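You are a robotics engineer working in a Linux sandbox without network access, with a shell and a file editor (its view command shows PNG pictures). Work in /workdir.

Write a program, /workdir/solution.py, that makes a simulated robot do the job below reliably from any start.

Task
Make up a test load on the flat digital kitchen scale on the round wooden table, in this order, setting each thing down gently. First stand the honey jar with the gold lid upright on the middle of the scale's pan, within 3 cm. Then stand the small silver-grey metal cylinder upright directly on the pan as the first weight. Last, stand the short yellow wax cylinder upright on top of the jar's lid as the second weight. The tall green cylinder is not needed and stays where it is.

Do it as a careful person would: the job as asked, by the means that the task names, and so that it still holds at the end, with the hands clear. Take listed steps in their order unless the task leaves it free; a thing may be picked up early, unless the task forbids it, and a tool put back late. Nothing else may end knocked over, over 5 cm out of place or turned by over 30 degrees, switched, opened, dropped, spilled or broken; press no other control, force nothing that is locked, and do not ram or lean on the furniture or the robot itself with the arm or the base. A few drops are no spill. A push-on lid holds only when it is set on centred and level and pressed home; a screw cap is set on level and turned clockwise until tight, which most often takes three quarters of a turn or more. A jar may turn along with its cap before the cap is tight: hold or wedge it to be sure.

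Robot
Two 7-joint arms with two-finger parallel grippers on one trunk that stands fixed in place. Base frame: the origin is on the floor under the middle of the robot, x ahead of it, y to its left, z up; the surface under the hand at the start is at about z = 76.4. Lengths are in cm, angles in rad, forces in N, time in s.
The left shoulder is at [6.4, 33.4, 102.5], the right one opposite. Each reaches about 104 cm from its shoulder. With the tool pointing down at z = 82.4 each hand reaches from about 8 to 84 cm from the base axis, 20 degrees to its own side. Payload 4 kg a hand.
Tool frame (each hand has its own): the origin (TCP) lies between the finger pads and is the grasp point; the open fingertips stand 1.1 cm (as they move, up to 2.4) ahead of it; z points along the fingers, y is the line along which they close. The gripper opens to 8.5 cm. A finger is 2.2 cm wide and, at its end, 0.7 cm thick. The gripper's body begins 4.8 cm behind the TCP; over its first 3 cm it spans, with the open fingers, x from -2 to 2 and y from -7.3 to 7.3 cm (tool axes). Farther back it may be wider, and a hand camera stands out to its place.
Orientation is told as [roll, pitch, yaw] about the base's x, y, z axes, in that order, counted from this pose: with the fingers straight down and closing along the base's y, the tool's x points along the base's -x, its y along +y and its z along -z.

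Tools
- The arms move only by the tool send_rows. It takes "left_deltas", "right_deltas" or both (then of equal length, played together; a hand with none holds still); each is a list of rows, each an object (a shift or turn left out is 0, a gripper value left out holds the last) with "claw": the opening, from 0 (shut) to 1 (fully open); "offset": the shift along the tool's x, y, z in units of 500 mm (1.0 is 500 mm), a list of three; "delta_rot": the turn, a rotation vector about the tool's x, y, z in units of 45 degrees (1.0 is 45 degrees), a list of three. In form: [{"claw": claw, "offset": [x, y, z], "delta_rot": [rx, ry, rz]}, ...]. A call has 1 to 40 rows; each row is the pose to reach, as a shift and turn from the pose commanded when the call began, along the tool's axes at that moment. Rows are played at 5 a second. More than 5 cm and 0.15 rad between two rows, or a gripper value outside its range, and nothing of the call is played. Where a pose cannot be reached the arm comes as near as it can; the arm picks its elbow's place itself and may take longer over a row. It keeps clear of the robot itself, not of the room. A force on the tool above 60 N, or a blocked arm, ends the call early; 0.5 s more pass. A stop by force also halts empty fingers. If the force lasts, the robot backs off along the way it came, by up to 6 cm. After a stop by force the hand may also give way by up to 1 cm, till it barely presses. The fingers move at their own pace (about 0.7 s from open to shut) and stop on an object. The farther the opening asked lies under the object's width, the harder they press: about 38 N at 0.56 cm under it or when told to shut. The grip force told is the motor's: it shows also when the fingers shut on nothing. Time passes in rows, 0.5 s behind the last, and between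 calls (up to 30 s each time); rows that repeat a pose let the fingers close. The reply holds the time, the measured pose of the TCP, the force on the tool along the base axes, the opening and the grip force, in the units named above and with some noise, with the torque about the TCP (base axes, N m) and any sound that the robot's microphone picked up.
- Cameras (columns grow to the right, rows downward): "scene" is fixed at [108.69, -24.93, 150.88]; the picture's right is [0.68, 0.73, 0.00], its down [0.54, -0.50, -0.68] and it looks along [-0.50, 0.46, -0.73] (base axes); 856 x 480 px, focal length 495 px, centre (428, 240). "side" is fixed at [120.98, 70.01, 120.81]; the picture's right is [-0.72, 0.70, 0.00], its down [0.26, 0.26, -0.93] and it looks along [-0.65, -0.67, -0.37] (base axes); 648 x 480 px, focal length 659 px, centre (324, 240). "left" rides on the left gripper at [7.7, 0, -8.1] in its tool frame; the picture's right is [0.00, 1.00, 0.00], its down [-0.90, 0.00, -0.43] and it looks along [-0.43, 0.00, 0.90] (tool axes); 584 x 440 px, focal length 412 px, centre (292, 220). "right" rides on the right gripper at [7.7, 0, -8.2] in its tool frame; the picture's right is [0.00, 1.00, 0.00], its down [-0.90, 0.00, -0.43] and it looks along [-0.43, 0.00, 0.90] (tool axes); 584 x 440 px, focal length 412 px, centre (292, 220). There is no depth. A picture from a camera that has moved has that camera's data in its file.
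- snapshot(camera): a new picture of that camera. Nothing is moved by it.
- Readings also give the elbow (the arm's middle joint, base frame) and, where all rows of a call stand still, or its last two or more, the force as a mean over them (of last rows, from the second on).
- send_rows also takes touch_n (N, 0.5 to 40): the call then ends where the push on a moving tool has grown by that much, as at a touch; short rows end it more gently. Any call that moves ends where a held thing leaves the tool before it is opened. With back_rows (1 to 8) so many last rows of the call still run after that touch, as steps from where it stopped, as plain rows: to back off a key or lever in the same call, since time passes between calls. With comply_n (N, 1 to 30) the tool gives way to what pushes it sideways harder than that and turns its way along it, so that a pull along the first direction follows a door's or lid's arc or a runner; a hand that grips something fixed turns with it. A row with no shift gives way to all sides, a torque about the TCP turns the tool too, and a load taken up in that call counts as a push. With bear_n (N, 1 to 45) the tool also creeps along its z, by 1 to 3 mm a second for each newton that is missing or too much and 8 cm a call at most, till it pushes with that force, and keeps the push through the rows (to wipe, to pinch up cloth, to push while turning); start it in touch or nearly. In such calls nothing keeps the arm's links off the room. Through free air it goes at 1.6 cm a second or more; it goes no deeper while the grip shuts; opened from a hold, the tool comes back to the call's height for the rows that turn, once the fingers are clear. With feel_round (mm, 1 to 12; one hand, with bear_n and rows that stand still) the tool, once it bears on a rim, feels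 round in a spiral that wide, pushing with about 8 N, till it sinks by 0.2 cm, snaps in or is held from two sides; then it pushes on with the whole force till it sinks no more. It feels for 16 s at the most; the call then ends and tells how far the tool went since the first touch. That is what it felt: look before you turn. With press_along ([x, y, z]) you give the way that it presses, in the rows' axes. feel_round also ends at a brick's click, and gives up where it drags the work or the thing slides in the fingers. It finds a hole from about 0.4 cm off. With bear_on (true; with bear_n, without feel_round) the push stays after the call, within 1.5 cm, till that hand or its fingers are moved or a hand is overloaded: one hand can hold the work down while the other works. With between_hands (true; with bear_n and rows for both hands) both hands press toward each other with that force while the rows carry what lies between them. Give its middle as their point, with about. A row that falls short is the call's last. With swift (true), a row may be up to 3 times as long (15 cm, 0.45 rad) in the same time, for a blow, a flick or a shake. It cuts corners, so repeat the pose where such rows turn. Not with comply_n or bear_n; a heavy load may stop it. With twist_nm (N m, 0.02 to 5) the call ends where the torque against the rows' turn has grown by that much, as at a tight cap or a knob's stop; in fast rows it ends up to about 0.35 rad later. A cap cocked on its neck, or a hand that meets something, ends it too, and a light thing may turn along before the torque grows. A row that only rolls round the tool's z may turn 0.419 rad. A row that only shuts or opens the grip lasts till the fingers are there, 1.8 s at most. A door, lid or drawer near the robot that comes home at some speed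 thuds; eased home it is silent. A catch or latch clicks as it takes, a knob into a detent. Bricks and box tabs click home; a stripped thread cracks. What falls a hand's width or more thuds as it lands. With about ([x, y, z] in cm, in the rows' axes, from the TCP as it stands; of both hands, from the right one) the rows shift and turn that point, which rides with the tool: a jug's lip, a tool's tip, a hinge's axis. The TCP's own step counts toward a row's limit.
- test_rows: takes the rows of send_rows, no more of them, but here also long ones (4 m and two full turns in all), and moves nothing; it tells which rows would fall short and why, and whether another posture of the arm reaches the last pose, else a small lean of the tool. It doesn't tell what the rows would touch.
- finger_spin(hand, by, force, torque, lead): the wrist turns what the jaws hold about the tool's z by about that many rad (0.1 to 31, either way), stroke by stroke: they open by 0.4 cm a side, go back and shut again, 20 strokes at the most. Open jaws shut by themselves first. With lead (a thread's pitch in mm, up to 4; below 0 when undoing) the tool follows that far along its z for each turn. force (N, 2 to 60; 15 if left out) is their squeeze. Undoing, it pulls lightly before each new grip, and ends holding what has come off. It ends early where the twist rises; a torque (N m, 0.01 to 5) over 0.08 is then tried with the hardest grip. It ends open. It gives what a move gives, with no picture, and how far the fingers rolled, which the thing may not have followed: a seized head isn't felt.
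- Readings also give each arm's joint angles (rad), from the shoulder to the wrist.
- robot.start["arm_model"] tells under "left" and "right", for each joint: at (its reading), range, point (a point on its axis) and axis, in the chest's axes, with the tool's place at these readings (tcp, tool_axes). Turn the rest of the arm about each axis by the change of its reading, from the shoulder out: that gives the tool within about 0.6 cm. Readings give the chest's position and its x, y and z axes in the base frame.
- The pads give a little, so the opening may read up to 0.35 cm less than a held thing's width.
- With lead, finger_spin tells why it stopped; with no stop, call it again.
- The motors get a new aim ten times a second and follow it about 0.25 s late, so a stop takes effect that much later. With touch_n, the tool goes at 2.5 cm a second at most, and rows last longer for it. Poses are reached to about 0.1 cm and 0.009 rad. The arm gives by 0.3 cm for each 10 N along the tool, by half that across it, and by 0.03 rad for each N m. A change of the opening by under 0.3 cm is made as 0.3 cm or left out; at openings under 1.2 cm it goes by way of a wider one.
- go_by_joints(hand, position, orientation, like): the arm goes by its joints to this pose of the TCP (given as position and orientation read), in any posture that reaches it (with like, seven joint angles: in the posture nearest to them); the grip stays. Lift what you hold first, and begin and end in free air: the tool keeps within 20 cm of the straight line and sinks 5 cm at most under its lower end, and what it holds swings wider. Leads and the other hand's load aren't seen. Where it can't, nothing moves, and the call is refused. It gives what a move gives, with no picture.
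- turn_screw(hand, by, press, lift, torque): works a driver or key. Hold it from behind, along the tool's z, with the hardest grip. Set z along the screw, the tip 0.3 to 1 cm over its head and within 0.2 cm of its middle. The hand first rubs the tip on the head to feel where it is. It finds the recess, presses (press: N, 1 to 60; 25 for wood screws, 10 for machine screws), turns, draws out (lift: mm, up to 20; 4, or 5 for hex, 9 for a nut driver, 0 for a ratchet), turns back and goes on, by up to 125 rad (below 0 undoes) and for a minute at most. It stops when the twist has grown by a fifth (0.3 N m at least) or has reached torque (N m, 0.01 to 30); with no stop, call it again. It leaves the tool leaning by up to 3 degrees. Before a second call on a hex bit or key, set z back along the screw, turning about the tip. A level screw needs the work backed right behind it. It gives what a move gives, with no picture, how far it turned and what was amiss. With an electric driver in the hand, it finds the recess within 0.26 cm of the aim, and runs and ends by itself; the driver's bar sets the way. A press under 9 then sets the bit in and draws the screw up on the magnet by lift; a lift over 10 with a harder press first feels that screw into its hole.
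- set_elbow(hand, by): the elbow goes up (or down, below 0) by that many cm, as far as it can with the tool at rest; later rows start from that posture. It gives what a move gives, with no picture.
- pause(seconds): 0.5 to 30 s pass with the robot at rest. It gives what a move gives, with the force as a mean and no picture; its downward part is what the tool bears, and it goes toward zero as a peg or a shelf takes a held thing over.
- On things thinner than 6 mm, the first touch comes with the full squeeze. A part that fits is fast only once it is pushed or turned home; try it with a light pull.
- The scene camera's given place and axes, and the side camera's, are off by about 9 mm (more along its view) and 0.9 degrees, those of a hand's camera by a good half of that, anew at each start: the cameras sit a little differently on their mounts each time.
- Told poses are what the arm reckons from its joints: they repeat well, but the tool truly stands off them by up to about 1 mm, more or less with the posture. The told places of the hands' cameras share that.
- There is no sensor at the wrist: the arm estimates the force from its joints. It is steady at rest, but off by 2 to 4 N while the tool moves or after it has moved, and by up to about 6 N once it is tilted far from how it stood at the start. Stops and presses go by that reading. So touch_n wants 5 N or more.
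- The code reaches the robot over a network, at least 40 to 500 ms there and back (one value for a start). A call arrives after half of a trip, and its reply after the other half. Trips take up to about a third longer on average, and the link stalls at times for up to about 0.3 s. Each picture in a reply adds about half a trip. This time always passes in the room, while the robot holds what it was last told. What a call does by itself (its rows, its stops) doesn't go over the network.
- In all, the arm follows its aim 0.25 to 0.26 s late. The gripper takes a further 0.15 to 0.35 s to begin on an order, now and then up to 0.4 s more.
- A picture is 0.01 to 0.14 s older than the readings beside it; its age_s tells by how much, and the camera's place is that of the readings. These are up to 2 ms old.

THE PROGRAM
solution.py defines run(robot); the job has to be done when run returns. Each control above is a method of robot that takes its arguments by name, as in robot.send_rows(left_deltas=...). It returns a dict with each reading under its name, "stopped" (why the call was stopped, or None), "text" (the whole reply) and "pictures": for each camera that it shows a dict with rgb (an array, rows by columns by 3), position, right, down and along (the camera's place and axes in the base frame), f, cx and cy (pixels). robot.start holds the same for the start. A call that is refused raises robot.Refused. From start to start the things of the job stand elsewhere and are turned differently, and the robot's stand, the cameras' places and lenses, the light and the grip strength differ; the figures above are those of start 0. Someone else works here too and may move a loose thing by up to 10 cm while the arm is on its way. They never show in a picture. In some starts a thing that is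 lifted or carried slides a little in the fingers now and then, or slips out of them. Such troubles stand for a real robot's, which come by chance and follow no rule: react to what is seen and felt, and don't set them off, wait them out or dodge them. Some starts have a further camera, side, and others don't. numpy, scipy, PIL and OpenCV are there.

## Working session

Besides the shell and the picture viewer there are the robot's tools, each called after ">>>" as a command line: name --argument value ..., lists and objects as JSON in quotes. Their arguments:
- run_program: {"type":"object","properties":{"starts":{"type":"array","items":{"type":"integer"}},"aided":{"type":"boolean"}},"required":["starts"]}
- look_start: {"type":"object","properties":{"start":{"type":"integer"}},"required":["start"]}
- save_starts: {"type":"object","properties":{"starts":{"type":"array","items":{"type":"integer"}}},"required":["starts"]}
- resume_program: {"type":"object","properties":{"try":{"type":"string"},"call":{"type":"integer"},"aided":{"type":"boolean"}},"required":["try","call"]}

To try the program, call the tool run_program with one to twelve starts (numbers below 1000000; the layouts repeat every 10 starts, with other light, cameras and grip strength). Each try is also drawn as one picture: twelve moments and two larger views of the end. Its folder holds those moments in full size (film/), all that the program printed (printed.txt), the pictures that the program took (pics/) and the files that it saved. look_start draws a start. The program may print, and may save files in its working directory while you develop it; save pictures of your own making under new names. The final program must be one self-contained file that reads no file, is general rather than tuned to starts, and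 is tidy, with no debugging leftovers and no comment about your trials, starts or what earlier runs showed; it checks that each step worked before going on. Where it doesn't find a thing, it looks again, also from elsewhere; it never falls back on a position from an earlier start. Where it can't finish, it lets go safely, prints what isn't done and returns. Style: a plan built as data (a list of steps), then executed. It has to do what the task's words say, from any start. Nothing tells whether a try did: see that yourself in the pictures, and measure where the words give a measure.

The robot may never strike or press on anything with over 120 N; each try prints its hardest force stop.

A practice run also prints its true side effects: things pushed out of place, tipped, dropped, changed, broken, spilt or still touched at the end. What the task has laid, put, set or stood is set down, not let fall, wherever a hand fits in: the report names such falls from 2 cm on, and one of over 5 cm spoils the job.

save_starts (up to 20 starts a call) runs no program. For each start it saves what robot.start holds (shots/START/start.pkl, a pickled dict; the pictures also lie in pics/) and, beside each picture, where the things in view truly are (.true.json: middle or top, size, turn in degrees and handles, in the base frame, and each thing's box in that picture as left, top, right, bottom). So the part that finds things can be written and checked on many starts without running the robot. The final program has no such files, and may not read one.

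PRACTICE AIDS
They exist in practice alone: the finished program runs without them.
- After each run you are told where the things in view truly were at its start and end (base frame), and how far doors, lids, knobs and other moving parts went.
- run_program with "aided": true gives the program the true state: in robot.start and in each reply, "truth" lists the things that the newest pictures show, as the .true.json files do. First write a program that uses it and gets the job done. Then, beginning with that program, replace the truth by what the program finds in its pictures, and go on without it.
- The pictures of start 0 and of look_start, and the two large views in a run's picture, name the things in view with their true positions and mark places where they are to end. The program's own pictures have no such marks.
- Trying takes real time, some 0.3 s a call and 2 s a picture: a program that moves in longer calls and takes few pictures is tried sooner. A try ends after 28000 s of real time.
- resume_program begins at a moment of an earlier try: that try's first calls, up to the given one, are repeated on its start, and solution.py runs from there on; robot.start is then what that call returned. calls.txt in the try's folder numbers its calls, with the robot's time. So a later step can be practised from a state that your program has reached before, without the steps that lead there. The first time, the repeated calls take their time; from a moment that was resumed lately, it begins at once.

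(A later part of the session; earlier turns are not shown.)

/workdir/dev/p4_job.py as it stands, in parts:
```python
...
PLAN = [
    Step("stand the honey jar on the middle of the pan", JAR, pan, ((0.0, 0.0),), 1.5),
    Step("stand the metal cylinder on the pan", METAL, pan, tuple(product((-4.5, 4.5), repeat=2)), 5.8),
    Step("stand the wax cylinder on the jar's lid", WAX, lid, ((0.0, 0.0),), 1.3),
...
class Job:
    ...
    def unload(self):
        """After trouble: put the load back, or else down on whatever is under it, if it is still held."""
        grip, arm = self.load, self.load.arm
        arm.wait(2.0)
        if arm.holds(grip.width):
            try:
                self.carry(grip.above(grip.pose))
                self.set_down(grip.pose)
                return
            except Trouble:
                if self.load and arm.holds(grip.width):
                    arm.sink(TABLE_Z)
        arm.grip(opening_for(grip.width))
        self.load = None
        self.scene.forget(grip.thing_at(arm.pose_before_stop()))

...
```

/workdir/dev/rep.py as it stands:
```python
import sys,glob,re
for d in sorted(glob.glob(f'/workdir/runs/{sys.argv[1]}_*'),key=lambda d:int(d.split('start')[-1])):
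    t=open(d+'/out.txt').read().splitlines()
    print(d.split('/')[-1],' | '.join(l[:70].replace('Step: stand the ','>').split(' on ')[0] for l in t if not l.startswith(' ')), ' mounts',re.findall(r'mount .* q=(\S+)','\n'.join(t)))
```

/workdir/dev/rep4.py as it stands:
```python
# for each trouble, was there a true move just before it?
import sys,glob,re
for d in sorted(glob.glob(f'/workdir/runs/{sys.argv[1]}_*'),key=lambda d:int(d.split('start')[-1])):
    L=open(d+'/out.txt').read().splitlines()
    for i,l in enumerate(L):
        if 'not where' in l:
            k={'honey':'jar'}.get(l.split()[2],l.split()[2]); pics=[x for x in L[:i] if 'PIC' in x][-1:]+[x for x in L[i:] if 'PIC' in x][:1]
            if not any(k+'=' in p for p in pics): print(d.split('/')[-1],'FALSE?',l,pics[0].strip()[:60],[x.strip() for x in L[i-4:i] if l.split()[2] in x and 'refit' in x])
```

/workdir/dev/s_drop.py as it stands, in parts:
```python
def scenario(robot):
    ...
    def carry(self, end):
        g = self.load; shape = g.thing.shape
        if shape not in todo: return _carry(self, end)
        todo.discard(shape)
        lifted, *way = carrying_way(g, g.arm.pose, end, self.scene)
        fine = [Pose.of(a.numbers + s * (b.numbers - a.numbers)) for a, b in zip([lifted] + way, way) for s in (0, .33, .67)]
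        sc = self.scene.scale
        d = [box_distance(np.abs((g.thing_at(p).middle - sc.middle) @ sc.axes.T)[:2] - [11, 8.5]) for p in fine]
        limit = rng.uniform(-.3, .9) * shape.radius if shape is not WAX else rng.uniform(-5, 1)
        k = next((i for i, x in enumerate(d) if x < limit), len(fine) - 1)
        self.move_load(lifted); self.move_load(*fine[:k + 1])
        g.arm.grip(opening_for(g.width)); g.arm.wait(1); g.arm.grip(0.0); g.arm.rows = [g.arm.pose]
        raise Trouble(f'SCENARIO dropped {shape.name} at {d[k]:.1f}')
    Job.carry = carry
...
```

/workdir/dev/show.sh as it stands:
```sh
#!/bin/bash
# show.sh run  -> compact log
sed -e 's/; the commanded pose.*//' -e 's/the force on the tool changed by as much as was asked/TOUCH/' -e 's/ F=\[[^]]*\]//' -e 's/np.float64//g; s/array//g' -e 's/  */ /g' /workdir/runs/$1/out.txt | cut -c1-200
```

```bash
cd /workdir; python3 dev/rep.py 020 | sed 's/honey jar/jar/g; s/ cylinder//g; s/stopped: stopped in//g; s/Trouble: //g; s/SCENARIO //g; s/mounts.*//' | cut -c1-600; python3 dev/rep4.py 020; for s in 80 81 82 84 85 87 89; do echo == $s; dev/show.sh 020_start$s | awk '/SCENARIO dropped/{print prev; n=0; f=1} f&&/PIC.*(jar|wax|metal)=/{print; f=0} /grip<carry/{prev=$0}' | sed 's/ q=\[[^]]*\]//; s/look<//; s/grip<carry//' | cut -c1-120 | paste - - ; done
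```

```text
020_start80 >jar | dropped jar at 0.2 | >jar | the jar has shifted | >jar | the left arm fell short | >jar | the left arm fell short | >jar | >metal | the metal is not where it was | >metal | dropped metal at -0.4 | >metal | >wax | dropped wax at -4.8 | >wax | a move of the right arm was refused: row 1 steps farther than | >wax  
020_start81 >jar | dropped jar at -0.2 | >jar | >metal | dropped metal at 0.1 | >metal | >wax | dropped wax at -2.1 | >wax  
020_start82 >jar | dropped jar at 1.5 | >jar | the left arm  row 2 (left hand): the force | >jar | the left arm  row 2 (left hand): the force | >jar | the left arm  row 2 (left hand): the force | >jar | the left arm  row 2 (left hand): the force | >jar | >metal | dropped metal at -0.3 | >metal | the metal has shifted | >metal | >wax | dropped wax at -4.4 | >wax  
020_start84 >jar | dropped jar at 1.9 | >jar | >metal | dropped metal at -0.4 | >metal | >metal | >wax | dropped wax at -4.5 | >wax  
020_start85 >jar | dropped jar at -0.5 | >jar | >metal | dropped metal at 0.2 | >metal | >wax | dropped wax at -3.5 | >wax  
020_start87 >jar | dropped jar at 0.2 | >jar | >metal | the metal is not where it was | >metal | dropped metal at -0.2 | >metal | >wax | dropped wax at -3.4 | >wax  
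020_start89 >jar | dropped jar at 0.7 | >jar | >metal | dropped metal at -0.2 | >metal | >wax | dropped wax at -0.2 | >wax | the left arm  row 12 (left hand): the held | >wax  
020_start87 FALSE? Trouble: the metal cylinder is not where it was #59 PIC17 look<pick_up right ['refit metal cylinder [ 46.41 -20.82  77.6 ] ax=[-0.2   0.98  0.  ] q=0.40']
== 80
 #27 66.8  l n=1 p=[64.44, 23.69, 90.47] w=0.0 	 #32 PIC7 look_at<find left jar=[65.7, 32.2, 79.9] t90
 #129 292.6  r n=1 p=[59.34, 6.54, 84.74] w=0.0 	 #134 PIC40 look_at<find right metal=[59.4, 2.4, 77.6] t90
 #174 398.7  r n=1 p=[62.33, 11.08, 94.88] w=0.0 	 #179 PIC51 look_at<find right wax=[57.8, 14.1, 80.1] t90
== 81
 #41 97.3  l n=1 p=[47.89, 3.18, 88.87] w=5.76 	 #54 PIC15 pick_up right jar=[58.7, 22.0, 81.2] t0
 #83 185.4  r n=1 p=[41.7, -13.51, 84.72] w=0.0 	 #88 PIC24 look_at<find right metal=[43.9, -28.7, 77.6] t90
 #136 322.6  r n=1 p=[46.05, -11.45, 94.45] w=0.0 	 #141 PIC39 look_at<find right wax=[60.9, -24.6, 78.3] t90
== 82
 #22 48.4  l n=1 p=[60.3, 19.75, 90.06] w=0.0 	 #27 PIC6 look_at<find left jar=[60.5, 21.6, 81.8] t24
 #93 183.0  r n=1 p=[48.98, 11.4, 84.93] w=0.0 	 #98 PIC25 look_at<find right metal=[46.4, 12.3, 77.6] t90
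 #142 294.2  l n=1 p=[53.15, 9.68, 93.91] w=0.0 	 #147 PIC39 look_at<find left wax=[53.1, 10.2, 80.4] t0
== 84
 #29 71.2  r n=1 p=[46.96, -13.59, 88.74] w=0.0 	 #34 PIC9 look_at<find right jar=[41.0, -11.1, 79.9] t90
 #71 178.2  r n=1 p=[54.26, -9.51, 84.77] w=0.0 	 #76 PIC20 look_at<find right metal=[57.0, -10.2, 79.4] t90
 #131 336.8  r n=1 p=[58.11, -21.46, 94.98] w=0.0 	 #136 PIC36 look_at<find right wax=[54.4, -24.7, 80.4] t0
== 85
 #28 74.3  r n=1 p=[57.62, 7.94, 88.88] w=0.0 	 #33 PIC9 look_at<find right jar=[57.6, 16.9, 79.9] t90
 #72 183.6  r n=1 p=[53.7, -8.74, 84.72] w=0.0 	 #77 PIC20 look_at<find right metal=[51.5, -11.9, 78.4] t0
 #109 264.7  r n=1 p=[56.93, -5.44, 94.39] w=0.0 	 #114 PIC30 look_at<find right wax=[52.1, -28.5, 78.3] t90
== 87
 #29 67.4  l n=1 p=[51.88, 3.61, 88.86] w=0.0 	 #34 PIC9 look_at<find left jar=[51.7, 11.9, 79.9] t90
 #75 165.7  r n=1 p=[45.2, -13.42, 84.72] w=0.0 	 #80 PIC22 look_at<find right metal=[45.6, -21.1, 77.6] t90
 #116 252.6  r n=1 p=[49.93, -9.94, 94.96] w=0.0 	 #121 PIC33 look_at<find right wax=[49.8, -10.0, 80.4] t0
== 89
 #31 75.7  l n=1 p=[58.6, 4.13, 90.47] w=3.31 stopped in row 1 (left hand): the held thing left the tool	 #36 PIC10 look_at<find left jar=[50.3, 1.8, 79.9] t90
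 #73 170.7  r n=1 p=[61.67, -8.45, 84.75] w=0.0 	 #78 PIC21 look_at<find right metal=[65.3, -12.1, 77.6] t90
 #113 263.8  l n=1 p=[59.53, 2.79, 90.19] w=0.0 	 #118 PIC32 look_at<find left wax=[54.7, 3.3, 78.3] t90
```

```bash
cd /workdir; ls; ls dev; wc -l dev/p*.py; cat dev/p0_head.py; cat dev/p2_arm.py
```

```text
__pycache__
dev
g.py
mont.py
pics
runs
shots
solution.py
start0
summ.py
v
aided1.py
build.sh
bundle.pkl
dev_wrap.py
e1.py
e2.py
e3.py
e4.py
e5.py
e6.py
e7.py
e8.py
edit.py
ev.py
o16
o17
p0_head.py
p1_old.py
p1_vision.py
p2_arm.py
p3_plan.py
p4_job.py
padview.py
rep.py
rep2.py
rep3.py
rep4.py
s_drop.py
s_lay.py
s_redo.py
s_resume.py
s_wrist.py
sheet.py
show.sh
t1.py
t10.py
t11.py
t12.py
t13.py
t14.py
t15.py
t16.py
t17.py
t18.py
t19.py
t2.py
t20.py
t21.py
t22.py
t23.py
t24.py
t25.py
t26.py
t27.py
t28.py
t29.py
t3.py
t30.py
t31.py
t32.py
t33.py
t34.py
t35.py
t3b.py
t4.py
t5.py
t6.py
t7.py
t8.py
t9.pkl
t9.py
  266 dev/p0_head.py
  306 dev/p1_old.py
  411 dev/p1_vision.py
  172 dev/p2_arm.py
  190 dev/p3_plan.py
  292 dev/p4_job.py
   21 dev/padview.py
 1658 total
"""Make up a test load on the kitchen scale: honey jar, metal weight, wax weight.

The hand cameras are calibrated on the finger pads, then the known outlines of the things
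are fitted to the edges in their pictures. Each step of PLAN is a pick and place that is
watched on the way, ends with a set-down by touch, and is checked before the next begins.
Lengths are in cm, angles in rad, and places in the base frame unless said otherwise.
"""
from contextlib import suppress
from copy import copy
from dataclasses import dataclass, replace
from functools import cached_property, lru_cache
from itertools import product
from typing import Callable

import cv2
import numpy as np
from scipy.spatial.transform import Rotation

UP = np.array([0.0, 0.0, 1.0])
TABLE_Z, TABLE_RADIUS = 76.4, 50.0
PAN_Z = TABLE_Z + 1.8
TRAVEL_Z = TABLE_Z + 22.0
FULL_OPENING = 8.5


class Trouble(Exception):
    """Something went wrong that another try may mend."""


@dataclass(frozen=True)
class Shape:
    """A round thing: its colour, its stacked sections as (radius, from, to) along its axis, how far
    the fingertips stay from its foot, and within what distance of a shoulder the arm can raise it."""
    name: str
    colour: str
    sections: tuple
    free_foot: float = 0.8
    lift_range: float = 104.0

    @property
    def radius(self):
        return max(section[0] for section in self.sections)

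    @property
    def height(self):
        return self.sections[-1][2]

    @property
    def hover(self):
        """How high it is carried over things: about as far as it can slide in the fingers."""
        return min(self.height - self.free_foot, 4.5)


JAR = Shape("honey jar", "gold", ((3.45, 0.4, 6.8), (2.9, 8.5, 9.7)), free_foot=4.6, lift_range=83.0)
METAL = Shape("metal cylinder", "grey", ((1.2, 0.0, 4.0),))
WAX = Shape("wax cylinder", "yellow", ((1.9, 0.0, 4.5),))
GREEN = Shape("green cylinder", "green", ((1.8, 0.0, 8.0),))
SHAPES = (JAR, METAL, WAX, GREEN)


# ---------------------------------------------------------------- geometry

def unit(vectors):
    return vectors / np.maximum(np.linalg.norm(vectors, axis=-1, keepdims=True), 1e-9)


def heading(angle):
    """Level unit vectors for angles counted from the base's x."""
    return np.stack([np.cos(angle), np.sin(angle), np.zeros_like(angle)], -1)


def bearing(vector):
    return np.arctan2(vector[1], vector[0])


def wrap(angle):
    return (angle + np.pi) % (2 * np.pi) - np.pi


def level_distance(a, b):
    return np.linalg.norm((a - b)[..., :2], axis=-1)


def at_height(points, height):
    return points * [1, 1, 0] + UP * height


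def grid(*axes):
    return np.stack(np.meshgrid(*axes, indexing="ij"), -1).reshape(-1, len(axes))


def box_distance(excess):
    """Signed distance from how far points exceed a body's half sizes along each of its axes."""
    return np.linalg.norm(np.maximum(excess, 0), axis=-1) + np.minimum(excess.max(-1), 0)


@dataclass(frozen=True, eq=False)
class Thing:
    """Where a round thing is: its middle, its axis from foot to top, and how well it was seen."""
    shape: Shape
    middle: np.ndarray
    axis: np.ndarray
    quality: float = 1.0

    @property
    def upright(self):
        return self.axis[2] > 0.9

    @property
    def foot(self):
        return self.middle - self.axis * self.shape.height / 2

    @property
    def top(self):
        return self.middle + self.axis * self.shape.height / 2

    @property
    def spot(self):
        """The point under its middle on the surface that it rests on."""
        return self.middle - UP * (self.shape.height / 2 if self.upright else self.shape.radius)

    def fallen_from(self, before):
        """The thing with its top where it likely is, as a plain cylinder that lies doesn't show it:
        at the end that led before, or else at the end away from where the thing came down."""
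        if self.shape is JAR or self.upright or self.axis @ (10 * before.axis + self.middle - before.middle) > 0:
            return self
        return replace(self, axis=-self.axis)

    def surface(self, sections=None):
        """Points in rings round the thing, or round some of its sections."""
        across = unit(np.cross(self.axis, [0.6, 0.64, 0.48]))
        angles = np.arange(16)[:, None] * np.pi / 8
        ring = np.cos(angles) * across + np.sin(angles) * np.cross(self.axis, across)
        return np.vstack([self.foot + height * self.axis + radius * ring
                          for radius, low, high in sections or self.shape.sections
                          for height in np.linspace(low, high, 4)])

    def coloured_surface(self):
        return self.surface(self.shape.sections[-1:])

    def distance(self, points):
        """Signed distance of points from the cylinder that encloses the thing."""
        along = (points - self.middle) @ self.axis
        radial = np.linalg.norm(points - self.middle - along[..., None] * self.axis, axis=-1)
        return box_distance(np.stack([radial - self.shape.radius, np.abs(along) - self.shape.height / 2], -1))


@dataclass(frozen=True, eq=False)
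class Scale:
    """Where the scale is: the middle of its top and the way from its display to its pan."""
    middle: np.ndarray
    yaw: float
    quality: float = 1.0

    name = "scale"
    LENGTH, WIDTH, CORNER = 22.0, 17.0, 1.8
    PAN_OFFSET = 1.8
    DISPLAY, DISPLAY_SIZE = (-8.6, 0.0), (2.5, 6.0)
    BUTTON, BUTTON_RADIUS = (-8.6, -5.5), 0.9

    @property
    def pose(self):
        return np.array([*self.middle[:2], self.yaw])

    @cached_property
    def axes(self):
        return np.array([heading(self.yaw), heading(self.yaw + np.pi / 2), UP])

    @property
    def pan(self):
        return self.middle + self.PAN_OFFSET * self.axes[0]

    @property
    def button(self):
        return self.middle + np.array(self.BUTTON) @ self.axes[:2]

    def controls(self):
        """The corners of the strip that holds the display and the button."""
        return self.middle + grid((-10.0, -7.2), (-6.6, 3.2), [0.0]) @ self.axes

    def surface(self, inset=0.0):
        """The corners of its top."""
        halves = np.array([self.LENGTH, self.WIDTH]) / 2 - inset
        return self.middle + grid(*np.outer(halves, [-1, 1]), [0.0]) @ self.axes

    def distance(self, points):
        local = (points - self.middle) @ self.axes.T
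        return box_distance(np.abs(local + UP) - [self.LENGTH / 2, self.WIDTH / 2, 1.0])


@dataclass(frozen=True, eq=False)
class Pose:
    """A pose of the tool: the fingers close level and lean by the tilt toward the azimuth,
    which is also the camera's side."""
    position: np.ndarray
    azimuth: float
    tilt: float

    @classmethod
    def of(cls, numbers):
        return cls(numbers[:3], *numbers[3:])

    @property
    def numbers(self):
        return np.array([*self.position, self.azimuth, self.tilt])

    @cached_property
    def rotation(self):
        ahead, cos, sin = heading(self.azimuth), np.cos(self.tilt), np.sin(self.tilt)
        return np.stack([cos * ahead + sin * UP, heading(self.azimuth - np.pi / 2), sin * ahead - cos * UP], 1)

    def near(self, other, distance, turn, tilt):
        return (np.abs(self.numbers - other.numbers) < [distance] * 3 + [turn, tilt]).all()

    def points(self, tool_points):
        return self.position + tool_points @ self.rotation.T

    def shifted(self, shift):
        return Pose(self.position + shift, self.azimuth, self.tilt)

    def backed(self, distance):
        return self.shifted(-distance * self.rotation[:, 2])

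    def no_lower_than(self, height):
        return self.shifted(UP * max(0.0, height - self.position[2]))


# ---------------------------------------------------------------- the hand, in the tool frame

CAMERA_PLACE, CAMERA_PITCH = np.array([7.72, 0.0, -8.2]), 0.445
PALM = grid(np.linspace(-2.0, 2.0, 9), [0.0], [-4.8])
HAND_BOXES = [((-2.0, 2.0), (-7.3, 7.3), (-9.0, -4.8)),         # gripper body
              ((-4.7, 4.7), (-4.7, 4.7), (-33.0, -8.0)),        # wrist
              ((-6.6, -4.0), (-2.5, 2.5), (-12.8, -7.5)),       # connector
              ((4.0, 10.5), (-2.3, 2.3), (-12.3, -7.2)),        # camera
              ((4.0, 9.8), (-4.9, 4.9), (-16.3, -12.7))]        # camera housing


def fingertip(opening):
    """How far the fingertips stand ahead of the TCP, from the gripper's linkage."""
    return np.sqrt(5.75 ** 2 - (opening / 2 - 0.55) ** 2) - 3.3


def finger_boxes(opening):
    """The fingers and their links as boxes (x, y and z ranges)."""
    half, tip = opening / 2, fingertip(opening)
    boxes = [((-1.1, 1.1), (half, half + 0.8), (tip - 3.8, tip)),
             ((-0.8, 0.8), (half, half + 1.6), (tip - 3.8, tip - 0.9)),
             ((-1.5, 1.5), (half + 0.1, half + 2.0), (tip - 5.2, tip - 3.6)),
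             ((-0.8, 0.8), (half + 1.0, half + 3.6), (tip - 6.0, tip - 4.0))]
    return boxes + [(x, (-y[1], -y[0]), z) for x, y, z in boxes]


def opening_for(width):
    return min(FULL_OPENING, width + 2.0)


@lru_cache(maxsize=None)
def hand_points(width):
    """Points on the hand with its fingers at a thing's width and opened round it."""
    def shell(box, spacing):
        points = grid(*[np.linspace(low, high, 2 + int((high - low) / spacing)) for low, high in box])
        return points[((points == points.min(0)) | (points == points.max(0))).any(1)]

    fingers = finger_boxes(width)[::4] + finger_boxes(opening_for(width))
    return np.vstack([shell(box, 1.2) for box in fingers] + [shell(box, 2.4) for box in HAND_BOXES])


# ---------------------------------------------------------------- an arm

class Arm:
    """One arm with its gripper and camera."""

    UPPER_ARM, FOREARM, HAND = 42.1, 31.4, 31.0
    PLAIN_POSTURE = [0.0, 0.5, 0.0, 1.5, 0.0, 1.0, 0.0]
    FREE_PACE = np.array([4.5, 4.5, 4.5, 0.14, 0.14])       # the most per row, as a pose's numbers
    LOADED_PACE = np.array([2.0, 2.0, 1.0, 0.1, 0.1])

    def __init__(self, robot, side):
        self.robot, self.side, self.readings = robot, side, robot.start
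        model = robot.start["arm_model"][side]
        self.shoulder = np.add(robot.start["chest position"], model["point"][1])
        outward = np.sign(self.shoulder[1])
        self.rest = Pose(np.array([45.0, 48.0 * outward, 112.0]), 0.3 * outward, 0.2)
        # The last joint tells which way round the hand has come to its azimuth.
        self.near_azimuth = self.radial(self.position) + model["at"][6] * np.sign(model["axis"][6][2])
        self.mount = None
        self.missed = []            # poses that it fell short of
        self.tried = []             # poses that it set out to grip at
        self.rows = []              # the poses of its last call

    @property
    def position(self):
        return np.array(self.readings[f"{self.side}_position"])

    @property
    def rotation(self):
        return Rotation.from_euler("xyz", self.readings[f"{self.side}_orientation"]).as_matrix() * [-1, 1, -1]

    @property
    def opening(self):
        return self.readings[f"{self.side}_grip_width"]

    @property
    def wound_up(self):
        """Whether one of the joints that turn about the links is getting near its limit."""
        return (np.abs(self.readings[f"{self.side}_joint angles"][::2]) > [2.0, 2.0, 2.0, 2.7]).any()

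    @property
    def pose(self):
        _, across, fingers = self.rotation.T
        azimuth = self.near_azimuth + wrap(bearing(across) + np.pi / 2 - self.near_azimuth)
        return Pose(self.position, azimuth, np.arctan2(fingers @ heading(azimuth), -fingers[2]))

    def radial(self, point):
        return bearing(point - self.shoulder)

    def strain(self, pose):
        """How awkward a pose is with the elbow up: 0 at ease, infinite out of reach, and in between
        at full stretch, with the wrist bent upward, or where the arm fell short before."""
        fingers = pose.rotation[:, 2]
        wrist = pose.position - self.HAND * fingers
        span, radial = np.linalg.norm(wrist - self.shoulder), self.radial(wrist)
        if not 27 < span < 72.9 or abs(pose.azimuth - radial) > 2.0:
            return np.inf
        slope = np.arcsin((wrist - self.shoulder)[2] / span) - np.arccos(
            (span ** 2 + self.FOREARM ** 2 - self.UPPER_ARM ** 2) / (2 * span * self.FOREARM))
        along = np.cos(slope) * heading(radial) + np.sin(slope) * UP
        under = np.sin(slope) * heading(radial) - np.cos(slope) * UP
        misses = sum(pose.near(missed, 8.0, 0.3, 0.15) for missed in self.missed)
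        if along @ fingers < np.cos(1.9) or misses > 1:
            return np.inf
        return max(0.0, span - 71) + 1.5 * (under @ fingers < 0.3) + 3.0 * misses

    def send(self, poses, opening=None, touch=None):
        """Play one row for each pose; returns why the call stopped early, if it did."""
        position, rotation = self.position, self.rotation
        claw = {} if opening is None else {"claw": opening / FULL_OPENING}
        rows = [{"offset": ((pose.position - position) @ rotation / 50).tolist(),
                 "delta_rot": (Rotation.from_matrix(rotation.T @ pose.rotation).as_rotvec() * 4 / np.pi).tolist(),
                 **claw} for pose in poses]
        self.near_azimuth, self.rows = (poses[0].azimuth + poses[-1].azimuth) / 2, poses
        options = {"touch_n": touch} if touch else {}
        try:
            self.readings = self.robot.send_rows(**{f"{self.side}_deltas": rows}, **options)
        except self.robot.Refused as refusal:
            raise Trouble(f"a move of the {self.side} arm was refused: {refusal}") from refusal
        return self.readings["stopped"]

    def move(self, *waypoints, pace=FREE_PACE, opening=None, touch=None):
        """Go through the waypoints, easing in and out."""
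        numbers = np.array([pose.numbers for pose in (self.pose, *waypoints)])
        marks = np.r_[0, np.cumsum(np.linalg.norm(np.diff(numbers, axis=0) / pace, axis=1) + 1e-6)]
        calls = int(np.ceil(marks[-1] / 26))
        shares = np.linspace(0, 1, 1 + max(2, int(np.ceil(1.5 * marks[-1] / calls))))[1:]
        for call in range(calls):
            at = (call + shares ** 2 * (3 - 2 * shares)) * marks[-1] / calls
            rows = np.transpose([np.interp(at, marks, column) for column in numbers.T])
            stopped = self.send([Pose.of(row) for row in rows], opening, touch)
            if stopped:
                raise Trouble(f"the {self.side} arm stopped: {stopped}")

    def pose_before_stop(self):
        """About where the tool was at the event that stopped it, as a stop takes two rows."""
        reached = np.argmin([np.linalg.norm(pose.position - self.position) for pose in self.rows])
        return self.rows[max(reached - 2, 0)]

    def expect_at(self, pose):
        """Check that a pose is reached; under a new load the arm takes a moment to get there."""
        for seconds in (0.0, 0.5, 1.5):
            if seconds:
                self.wait(seconds)
            if self.pose.near(pose, 0.7, 0.07, 0.07):
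                return
        self.missed.append(pose)
        raise Trouble(f"the {self.side} arm fell short")

    def travel(self, pose, opening=FULL_OPENING):
        """Rise clear of everything on the table and go to a pose, or to above it if it is lower."""
        if self.position[2] < TRAVEL_Z - 1:
            self.move(self.pose.no_lower_than(TRAVEL_Z))
        pose = pose.no_lower_than(TRAVEL_Z)
        self.move(pose, opening=opening)
        if self.wound_up:
            self.unwind(pose.no_lower_than(TRAVEL_Z + 8))
            self.move(pose)

    def unwind(self, pose):
        """Rise to a pose and take the plainest posture there, if there is a way to it."""
        self.move(pose)
        orientation = Rotation.from_matrix(pose.rotation * [-1, 1, -1]).as_euler("xyz")
        with suppress(self.robot.Refused):
            self.readings = self.robot.go_by_joints(hand=self.side, position=pose.position.tolist(),
                                                    orientation=orientation.tolist(), like=self.PLAIN_POSTURE)

    def park(self):
        if np.linalg.norm(self.position - self.rest.position) > 2 or abs(self.pose.azimuth - self.rest.azimuth) > 0.2:
            self.travel(self.rest)

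    def sink(self, lowest):
        """Go down slowly till the hand or its load bears on something, and return the height there."""
        while self.position[2] > lowest + 0.2:
            pose = self.pose
            depths = np.arange(0.15, pose.position[2] - lowest + 0.15, 0.15)[:40]
            stopped = self.send([pose.shifted(-UP * depth) for depth in depths], touch=6)
            if stopped and "force" in stopped:
                return self.position[2]
            if stopped or self.position[2] > pose.position[2] - depths[-1] / 2:
                raise Trouble(f"the {self.side} arm stopped: {stopped or 'it gets no lower'}")
        raise Trouble("nothing bears the load")

    def grip(self, opening):
        self.readings = self.robot.send_rows(**{f"{self.side}_deltas": [{"claw": opening / FULL_OPENING}]})

    def wait(self, seconds):
        self.readings = self.robot.pause(seconds=seconds)

    def holds(self, width):
        return abs(self.opening - width) < 0.35 * width

    def picture(self):
        return self.robot.snapshot(camera=self.side)["pictures"][self.side]

    def look(self):
        """A new view, less the fingers."""
        fingers = [self.pose.points(grid(*box)) for box in finger_boxes(self.opening)]
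        return View(self.picture(), self.mount).without(fingers)

    def calibrate(self):
        """Find how the camera sits on its mount; another opening and background are tried if need be."""
        results = []
        for opening, tilt in ((5.4, 0.2), (6.4, 0.5), (4.6, 0.35)):
            self.travel(replace(self.rest, tilt=tilt), opening)
            self.grip(opening)
            results.append(fit_mount(View(self.picture(), np.zeros(4)), self.position, self.rotation, self.opening))
            if results[-1][1] > 0.85:
                break
        self.mount = max(results, key=lambda result: result[1])[0]
```

```bash
cd /workdir; cat dev/p3_plan.py
```

```text
# ---------------------------------------------------------------- choosing grips and ways

LEAD_IN = 5.0                   # a load comes in over its place from this far behind it
APPROACH = (10.0, 4.5, 0.0)     # the hand looks at these distances from a thing that it goes to grip


@dataclass(frozen=True, eq=False)
class Grip:
    """A way to hold a thing: the arm, the resting thing and the tool's pose round it.
    A lying thing that is taken askew turns by that angle as the fingers close."""
    arm: Arm
    found: Thing
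    azimuth: float
    tilt: float
    skew: float = 0.0

    @cached_property
    def thing(self):
        return replace(self.found, axis=Rotation.from_rotvec(self.skew * UP).apply(self.found.axis))

    @cached_property
    def endwise(self):
        """Whether the fingers close on the flat ends."""
        return abs(self.thing.axis @ heading(self.azimuth + np.pi / 2)) > 0.7

    @property
    def width(self):
        return self.thing.shape.height if self.endwise else 2 * self.thing.shape.radius

    @cached_property
    def pose(self):
        thing, shape = self.thing, self.thing.shape
        pose = Pose(thing.middle, self.azimuth, self.tilt)
        tips = grid((-1.1, 1.1), [0.0], [fingertip(self.width)]) @ pose.rotation.T
        if not self.endwise:
            free_foot = shape.free_foot if thing.upright else min(shape.free_foot, shape.height / 4)
            pose = pose.shifted(thing.axis * (free_foot - (tips @ thing.axis).min() - shape.height / 2))
        while thing.distance(pose.points(PALM)).min() < 0.3:
            pose = pose.backed(0.2)
        return pose.shifted(UP * max(0.0, thing.spot[2] + 0.35 - pose.points(hand_points(self.width))[:, 2].min()))

    @property
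    def doubt(self):
        """What speaks against the grip itself: its skew, and that it has been tried in vain."""
        return 5 * abs(self.skew) + 3 * sum(self.pose.near(pose, 2.0, 0.3, 0.1) for pose in self.arm.tried)

    @property
    def standing_tilt(self):
        """The tool's tilt at which the thing stands upright."""
        return self.tilt + np.arctan2(self.thing.axis @ heading(self.azimuth), self.thing.axis[2])

    def following(self, thing):
        """The same grip on the thing as it was seen anew."""
        turn = 0.0 if thing.upright else wrap(bearing(thing.axis) - bearing(self.found.axis))
        return replace(self, found=thing, azimuth=self.azimuth + turn)

    @cached_property
    def points(self):
        """Points on the hand and on the held thing, in the tool frame."""
        return np.vstack([hand_points(self.width), (self.thing.surface() - self.pose.position) @ self.pose.rotation])

    def thing_at(self, pose):
        """The held thing when the tool is at a pose."""
        turn = pose.rotation @ self.pose.rotation.T
        return Thing(self.thing.shape, pose.position + turn @ (self.thing.middle - self.pose.position),
                     turn @ self.thing.axis)

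    def pose_on(self, spot, azimuth, tilt):
        """The tool's pose that rests the held thing on a spot."""
        pose = Pose(spot, azimuth, tilt)
        return pose.shifted(spot - self.thing_at(pose).spot)

    def above(self, pose, behind=0.0):
        """The tool's pose with the held thing hovering over where a pose rests it, or behind that."""
        return pose.shifted(UP * self.thing.shape.hover - heading(pose.azimuth) * behind)


def merit(arm, pose, width, bodies, through):
    """How good a pose is to grip or let go at, the way there and back included; -inf where it won't do."""
    poses = [pose, pose.backed(4.5), pose.backed(10.0), *through]
    strain = max(map(arm.strain, poses))
    if strain == np.inf:
        return -np.inf
    points = np.vstack([each.points(hand_points(width)) for each in poses])
    gaps = np.array([body.distance(points).min() if level_distance(body.middle, pose.position) < 40 else np.inf
                     for body in bodies])
    if min(gaps.min(), points[:, 2].min() - TABLE_Z) < 0.25:
        return -np.inf
    crowding = 0.5 * (np.maximum(2.5 - gaps, 0) ** 2).sum()
    turn = (0.4 + pose.tilt ** 2) * abs(pose.azimuth - arm.radial(pose.position))
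    reach = 0.01 * np.linalg.norm(pose.position - arm.shoulder)
    return -(strain + crowding + turn + reach + 0.75 * abs(pose.tilt - 0.35))


def grips_on(arm, thing):
    """All the grips worth considering."""
    radial = arm.radial(thing.middle)
    if thing.upright:
        return [Grip(arm, thing, radial + turn, tilt) for turn in np.radians(np.arange(-96, 97, 12))
                for tilt in np.radians([0, 10, 20, 30, 40, 50, 58, 65])]
    skews = np.array([0.0, -1.0, 1.0]) * (0.2 if thing.shape is JAR else 0.42)
    tilts = np.radians([-35, -25, -12, 0, 12, 24, 35, 45, 55, 62])
    grips = [Grip(arm, thing, radial + wrap(bearing(thing.axis) + skew + quarter * np.pi / 2 - radial), tilt, skew)
             for skew, quarter, tilt in product(skews, range(4), tilts)]
    return [grip for grip in grips if grip.width < FULL_OPENING - 1]


def best_place(grip, spots, stand, bodies):
    """The best way to put a held thing down, standing or as it was, as (merit, which spot, pose).
    One that stays lying is best laid with its top toward the arm, from where it can be stood up."""
    tilt = grip.standing_tilt if stand else grip.tilt
    options = [(-np.inf, None, None)]
    if stand and (grip.endwise or not -0.8 < tilt < 1.15):
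        return options[0]
    for (index, spot), turn in product(enumerate(spots), np.radians(np.arange(-96, 97, 16))):
        pose = grip.pose_on(spot, grip.arm.radial(spot) + turn, tilt)
        thing = grip.thing_at(pose)
        room = min(body.distance(thing.surface() + UP * 2).min() for body in bodies)
        if room > 0.4:
            worth = merit(grip.arm, pose, grip.width, bodies, [grip.above(pose), grip.above(pose, LEAD_IN)])
            worth += min(room, 2.0) - 0.05 * level_distance(spot, grip.thing.middle)
            options.append((worth - 4 * thing.axis @ heading(grip.arm.radial(spot)), index, pose))
    return max(options, key=lambda option: option[0])


def best_transfer(arms, thing, spots, stand, bodies):
    """The best way to take a thing to one of the spots as (grip, which spot, pose there), or None."""
    rated = [(merit(arm, grip.pose, grip.width, bodies, [grip.above(grip.pose)]) - grip.doubt, grip)
             for arm in arms for grip in grips_on(arm, thing)]
    tried, options = set(), []
    for worth, grip in sorted(rated, key=lambda pair: -pair[0]):
        kind = (grip.arm, grip.tilt, grip.endwise, round(grip.standing_tilt, 2))
        if worth > -np.inf and kind not in tried:
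            tried.add(kind)
            place_worth, index, pose = best_place(grip, spots, stand, bodies)
            if pose is not None:
                options.append((worth + place_worth, grip, index, pose))
    return max(options, key=lambda option: option[0])[1:] if options else None


def free_spots(scene, thing):
    """A few roomy spots on the table, not far from a thing and well within reach."""
    spots = grid(np.arange(42.0, 72.0, 4), np.arange(-44.0, 45.0, 4), [TABLE_Z])
    room = np.min([body.distance(spots + UP) for body in scene.bodies(but=thing.shape)]
                  + [TABLE_RADIUS - level_distance(spots, scene.table)], 0)
    return spots[np.argsort(level_distance(spots, thing.middle) - 6 * np.minimum(room, 12))[:3]]


def drawn_in(grip, bodies):
    """The pose to slide a thing to, as far as there is room, so that the arm can raise it from there."""
    pose, arm = grip.pose, grip.arm
    while level_distance(pose.position, arm.shoulder) > grip.thing.shape.lift_range:
        nearer = pose.shifted(-heading(arm.radial(pose.position)))
        if min(body.distance(nearer.points(grip.points)).min() for body in bodies) < 1.0:
            break
        pose = nearer
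    return pose


def carrying_way(grip, start, end, scene):
    """Waypoints that keep the hand and its load clear of everything and no higher than that takes.
    The way bows round what is tall, and away from where a slip would do harm: the button and the table's edge."""
    shape, bodies = grip.thing.shape, scene.bodies()
    length = level_distance(end.position, start.position)
    shares = np.linspace(0, 1, 3 + int(np.linalg.norm((end.numbers - start.numbers) / [1.5, 1.5, 99, 0.12, 0.12])))
    sideways = heading(bearing(end.position - start.position) + np.pi / 2)

    def lowest(pose):
        points = pose.points(grip.points)
        floor = np.full(len(points), TABLE_Z)
        for body in bodies:
            near = body.distance(at_height(points, body.middle[2])) < 2.0
            floor[near] = np.maximum(floor[near], body.surface()[:, 2].max())
        return pose.position[2] + (floor - points[:, 2]).max() + shape.hover

    options = []
    for bow in (0.0, 7.0, -7.0, 14.0, -14.0):
        poses = [Pose.of(start.numbers + share * (end.numbers - start.numbers))
                 .shifted(sideways * bow * np.sin(np.pi * share)) for share in shares]
        heights = np.array([lowest(pose) for pose in poses])
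        heights[-1] = max(heights[-1], end.position[2])
        heights = (heights - 1.2 * length * np.abs(shares[:, None] - shares)).max(1)
        poses = [replace(pose, position=at_height(pose.position, height)) for pose, height in zip(poses, heights)]
        strain = np.mean([min(grip.arm.strain(pose), 10.0) for pose in poses])
        risky = sum(level_distance(pose.position, scene.scale.button) < shape.radius + 2.5
                    or level_distance(pose.position, scene.table) > TABLE_RADIUS - 10 for pose in poses)
        options.append((heights.mean() + 0.15 * abs(bow) + strain + 0.6 * risky, poses))
    return min(options, key=lambda option: option[0])[1]
```

```bash
cd /workdir; cat dev/p4_job.py
```

```text
# ---------------------------------------------------------------- the job

@dataclass(frozen=True)
class Step:
    """Stand a thing on a support, at one of some offsets from its middle (in the scale's axes).
    The step holds while the thing stands within the leeway of that middle, along both axes."""
    words: str
    shape: Shape
    support: Callable
    offsets: tuple
    leeway: float

    def spots(self, scene):
        return self.support(scene) + np.array(self.offsets) @ scene.scale.axes[:2]

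    def holds(self, scene):
        thing = scene.things.get(self.shape)
        if thing is None or not thing.upright:
            return False
        offset = scene.scale.axes @ (thing.foot - self.support(scene))
        return (np.abs(offset) < [self.leeway, self.leeway, 0.6]).all()


def pan(scene):
    return scene.scale.pan


def lid(scene):
    return scene.things[JAR].top


PLAN = [
    Step("stand the honey jar on the middle of the pan", JAR, pan, ((0.0, 0.0),), 1.5),
    Step("stand the metal cylinder on the pan", METAL, pan, tuple(product((-4.5, 4.5), repeat=2)), 5.8),
    Step("stand the wax cylinder on the jar's lid", WAX, lid, ((0.0, 0.0),), 1.3),
]

# Where to look in a search, as (x, y, distance): first from high up, then from closer by.
LOOKOUTS = [(54, 20, 50), (82, 26, 50), (54, -20, 50), (82, -26, 50), (104, -14, 50), (104, 14, 50),
            *[(x, y, 36) for y in (42, 14, -14, -42) for x in (44, 64, 84)]]
SPARE_TRIES = 14


class Job:
    """Works through a plan with both arms, one at a time."""

    def __init__(self, robot):
        self.arms = [Arm(robot, side) for side in ("left", "right")]
        self.active = None
        self.scene = Scene()
        self.load = None            # the grip on what is in hand
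        self.set_by_hand = set()    # shapes that rest where they were set down, not where they fell

    def take(self, arm):
        for other in self.arms:
            if other is not arm:
                other.park()
        self.active = arm
        return arm

    # ---- looking

    def look_at(self, point, distance, slant=0.0, turn=0.0):
        """A view of a point, or None if no camera gets there. As far as reach allows, the line of
        sight slants from the vertical and is turned from the arm's own direction as asked."""
        options = []
        for arm, lean, swing in product(self.arms, np.arange(0.0, 0.71, 0.14), (turn, turn / 2, 0.0)):
            pose = Pose(point, arm.radial(point) + swing, CAMERA_PITCH + lean)
            back = np.cos(lean) * UP - np.sin(lean) * heading(pose.azimuth)
            pose = pose.shifted(distance * back - pose.rotation @ CAMERA_PLACE)
            pose = pose.shifted(back * max(0.0, TRAVEL_Z - pose.position[2]) / back[2])
            cost = (abs(lean - slant) + abs(swing - turn) + 0.2 * (arm is not self.active)
                    + 0.015 * np.linalg.norm(point - arm.shoulder) + arm.strain(pose))
            if cost < np.inf:
                options.append((cost, arm, pose))
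        if not options:
            return None
        _, arm, pose = min(options, key=lambda option: option[0])
        self.take(arm).travel(pose)
        return arm.look()

    def find(self, shape, views):
        """A thing as found in one of the views, or None. A doubtful match is looked at from closer by."""
        for view in views:
            thing = self.scene.search(view, shape, 0.6)
            if thing and not (thing.upright and thing.quality > 0.95):
                closer = self.look_at(thing.middle, 28, slant=0.28)
                thing = closer and self.scene.search(closer, shape, 0.7)
            if thing:
                return thing
        return None

    def find_missing(self):
        """Search for the table, then for the scale and each thing whose place is not known."""
        scene = self.scene
        lookout = lru_cache(maxsize=None)(lambda x, y, distance: self.look_at(np.array([x, y, TABLE_Z]), distance))

        def views(last=None):
            first = [] if last is None else [(*last.middle[:2], 42)]
            return filter(None, (lookout(*where) for where in first + LOOKOUTS))

        if scene.table is None:
            scene.table = next((middle for middle in map(find_table, views()) if middle is not None), None)
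        if scene.table is not None and Scale in scene.missing:
            scene.scale = next(filter(None, map(find_scale, views(scene.missing[Scale]))), None)
            del scene.missing[Scale]
        for shape in SHAPES:
            if scene.scale and shape in scene.missing:
                thing = self.find(shape, views(scene.missing[shape]))
                last = scene.missing.pop(shape)
                if thing:
                    scene.things[shape] = thing.fallen_from(last) if last else thing

    def inspect(self, shapes):
        """Look at things on the scale, from further sides till each is seen or known to be gone."""
        scene, unseen = self.scene, set(shapes)
        for slant, turn in ((0.14, 0.0), (0.28, 1.2), (0.28, -1.2), (0.0, 0.0)):
            view = self.look_at(scene.scale.pan + UP * 5, 33, slant, turn)
            if view:
                unseen -= scene.review(view) | set(scene.missing)
                scene.review_scale(view)
            if not unseen:
                return
        for shape in unseen:
            scene.forget(scene.things[shape])

    def look_past_load(self):
        """Check with the load in hand that the scale and the things in view are still in their places."""
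        arm = self.load.arm
        thing = self.load.thing_at(arm.pose)
        view = arm.look().without([thing.middle + 1.25 * (thing.surface() - thing.middle)])
        self.scene.review(view)
        self.scene.review_scale(view)
        self.scene.expect_unchanged()

    # ---- handling

    def pick_up(self, grip):
        """Go down to a thing, following it by sight, and close the fingers on it."""
        scene, arm, shape = self.scene, self.take(grip.arm), grip.thing.shape
        arm.tried.append(grip.pose)
        arm.travel(grip.pose.backed(APPROACH[0]), opening_for(grip.width))
        for distance in APPROACH:
            arm.move(grip.pose.backed(distance), touch=10)
            arm.expect_at(grip.pose.backed(distance))
            scene.review(arm.look(), wanted=shape)
            scene.expect_unchanged()
            if distance:
                grip = grip.following(scene.things[shape])
            elif level_distance(scene.things[shape].middle, grip.thing.middle) > 0.9:
                raise Trouble(f"the {shape.name} has shifted")
        arm.grip(0.0)
        self.set_by_hand.discard(shape)
        if abs(arm.opening - grip.width) > 0.7:
            arm.grip(opening_for(grip.width))
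            scene.forget(grip.found)
            raise Trouble(f"the fingers did not close on the {shape.name}")
        del scene.things[shape]
        self.load = grip

    def move_load(self, *waypoints):
        arm = self.load.arm
        arm.move(*waypoints, pace=Arm.LOADED_PACE)
        if not arm.holds(self.load.width):
            raise Trouble(f"the {self.load.thing.shape.name} slipped out")
        arm.expect_at(waypoints[-1])

    def carry(self, end):
        lifted, *way = carrying_way(self.load, self.load.arm.pose, end, self.scene)
        self.move_load(lifted)
        self.move_load(*way, end)

    def set_down(self, pose):
        """Lower the load by touch, let go and draw back. A touch that comes early has to repeat itself."""
        grip, arm, height = self.load, self.load.arm, pose.position[2]
        thing = grip.thing_at(pose)
        touches = [height, arm.sink(height - 1.2)]
        while touches[-1] > height + 0.4 and abs(touches[-1] - touches[-2]) > 0.3 and len(touches) < 6:
            self.move_load(arm.pose.shifted(UP * 0.6))
            touches.append(arm.sink(height - 1.2))
        arm.grip(opening_for(grip.width))
        self.load = None
        self.scene.things[thing.shape] = thing
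        self.set_by_hand.add(thing.shape)
        arm.move(arm.pose.backed(8.0), pace=Arm.LOADED_PACE * 1.5)

    def unload(self):
        """After trouble: put the load back, or else down on whatever is under it, if it is still held."""
        grip, arm = self.load, self.load.arm
        arm.wait(2.0)
        if arm.holds(grip.width):
            try:
                self.carry(grip.above(grip.pose))
                self.set_down(grip.pose)
                return
            except Trouble:
                if self.load and arm.holds(grip.width):
                    arm.sink(TABLE_Z)
        arm.grip(opening_for(grip.width))
        self.load = None
        self.scene.forget(grip.thing_at(arm.pose_before_stop()))

    def transfer(self, grip, place, spot_now):
        """Take a thing to its place, which follows the spot as that is seen on the way."""
        self.pick_up(grip)
        nearer = drawn_in(self.load, self.scene.bodies())
        if nearer is not self.load.pose:
            self.move_load(nearer.shifted(UP * 0.5))
        self.carry(self.load.above(place, LEAD_IN))
        self.look_past_load()
        place = self.load.pose_on(spot_now(), place.azimuth, place.tilt)
        self.move_load(self.load.above(place))
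        self.look_past_load()
        self.set_down(place)

    def move_aside(self, thing):
        """Take a thing to a free spot on the table, and stand it there if a grip allows that."""
        spots, bodies = free_spots(self.scene, thing), self.scene.bodies(but=thing.shape)
        for stand in (True, False):
            choice = best_transfer(self.arms, thing, spots, stand, bodies)
            if choice:
                grip, index, place = choice
                return self.transfer(grip, place, lambda: spots[index])
        self.scene.forget(thing)
        raise Trouble(f"no grip is free on the {thing.shape.name}")

    def perform(self, step):
        """Stand the step's thing in its place, or move it aside first where no grip allows that."""
        scene = self.scene
        thing = scene.things[step.shape]
        choice = best_transfer(self.arms, thing, step.spots(scene), True, scene.bodies(but=step.shape))
        if choice:
            grip, index, place = choice
            self.transfer(grip, place, lambda: step.spots(scene)[index])
            self.inspect(scene.on_scale())
        else:
            self.move_aside(thing)

    # ---- the plan

    def undone(self, plan):
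        """The steps from the first one on that is not seen to hold."""
        for index, step in enumerate(plan):
            if not (self.scene.scale and step.shape in self.set_by_hand and step.holds(self.scene)):
                return plan[index:]
        return []

    def advance(self, plan):
        """Mend what the last trouble left and try the next step; returns whether there was one to try."""
        if self.load:
            self.unload()
        for arm in self.arms:
            if arm.mount is None:
                arm.calibrate()
        self.find_missing()
        steps = self.undone(plan)
        if not steps:
            return False
        if self.scene.scale is None or steps[0].shape not in self.scene.things:
            print("Not found: the", steps[0].shape.name if self.scene.scale else Scale.name)
            return False
        print("Step:", steps[0].words)
        too_early = [step.shape for step in steps[1:] if step.shape in self.scene.on_scale()]
        if too_early:
            self.move_aside(self.scene.things[too_early[-1]])
        else:
            self.perform(steps[0])
        return True

    def finish(self):
        if self.load:
            self.unload()
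        for arm in self.arms:
            arm.park()


def run(robot):
    job = Job(robot)
    for _ in range(len(PLAN) + SPARE_TRIES):
        try:
            if not job.advance(PLAN):
                break
        except Trouble as trouble:
            print("Trouble:", trouble)
    try:
        job.finish()
    except Trouble as trouble:
        print("Not done: clear the hands;", trouble)
    for step in job.undone(PLAN):
        print("Not done:", step.words)
```

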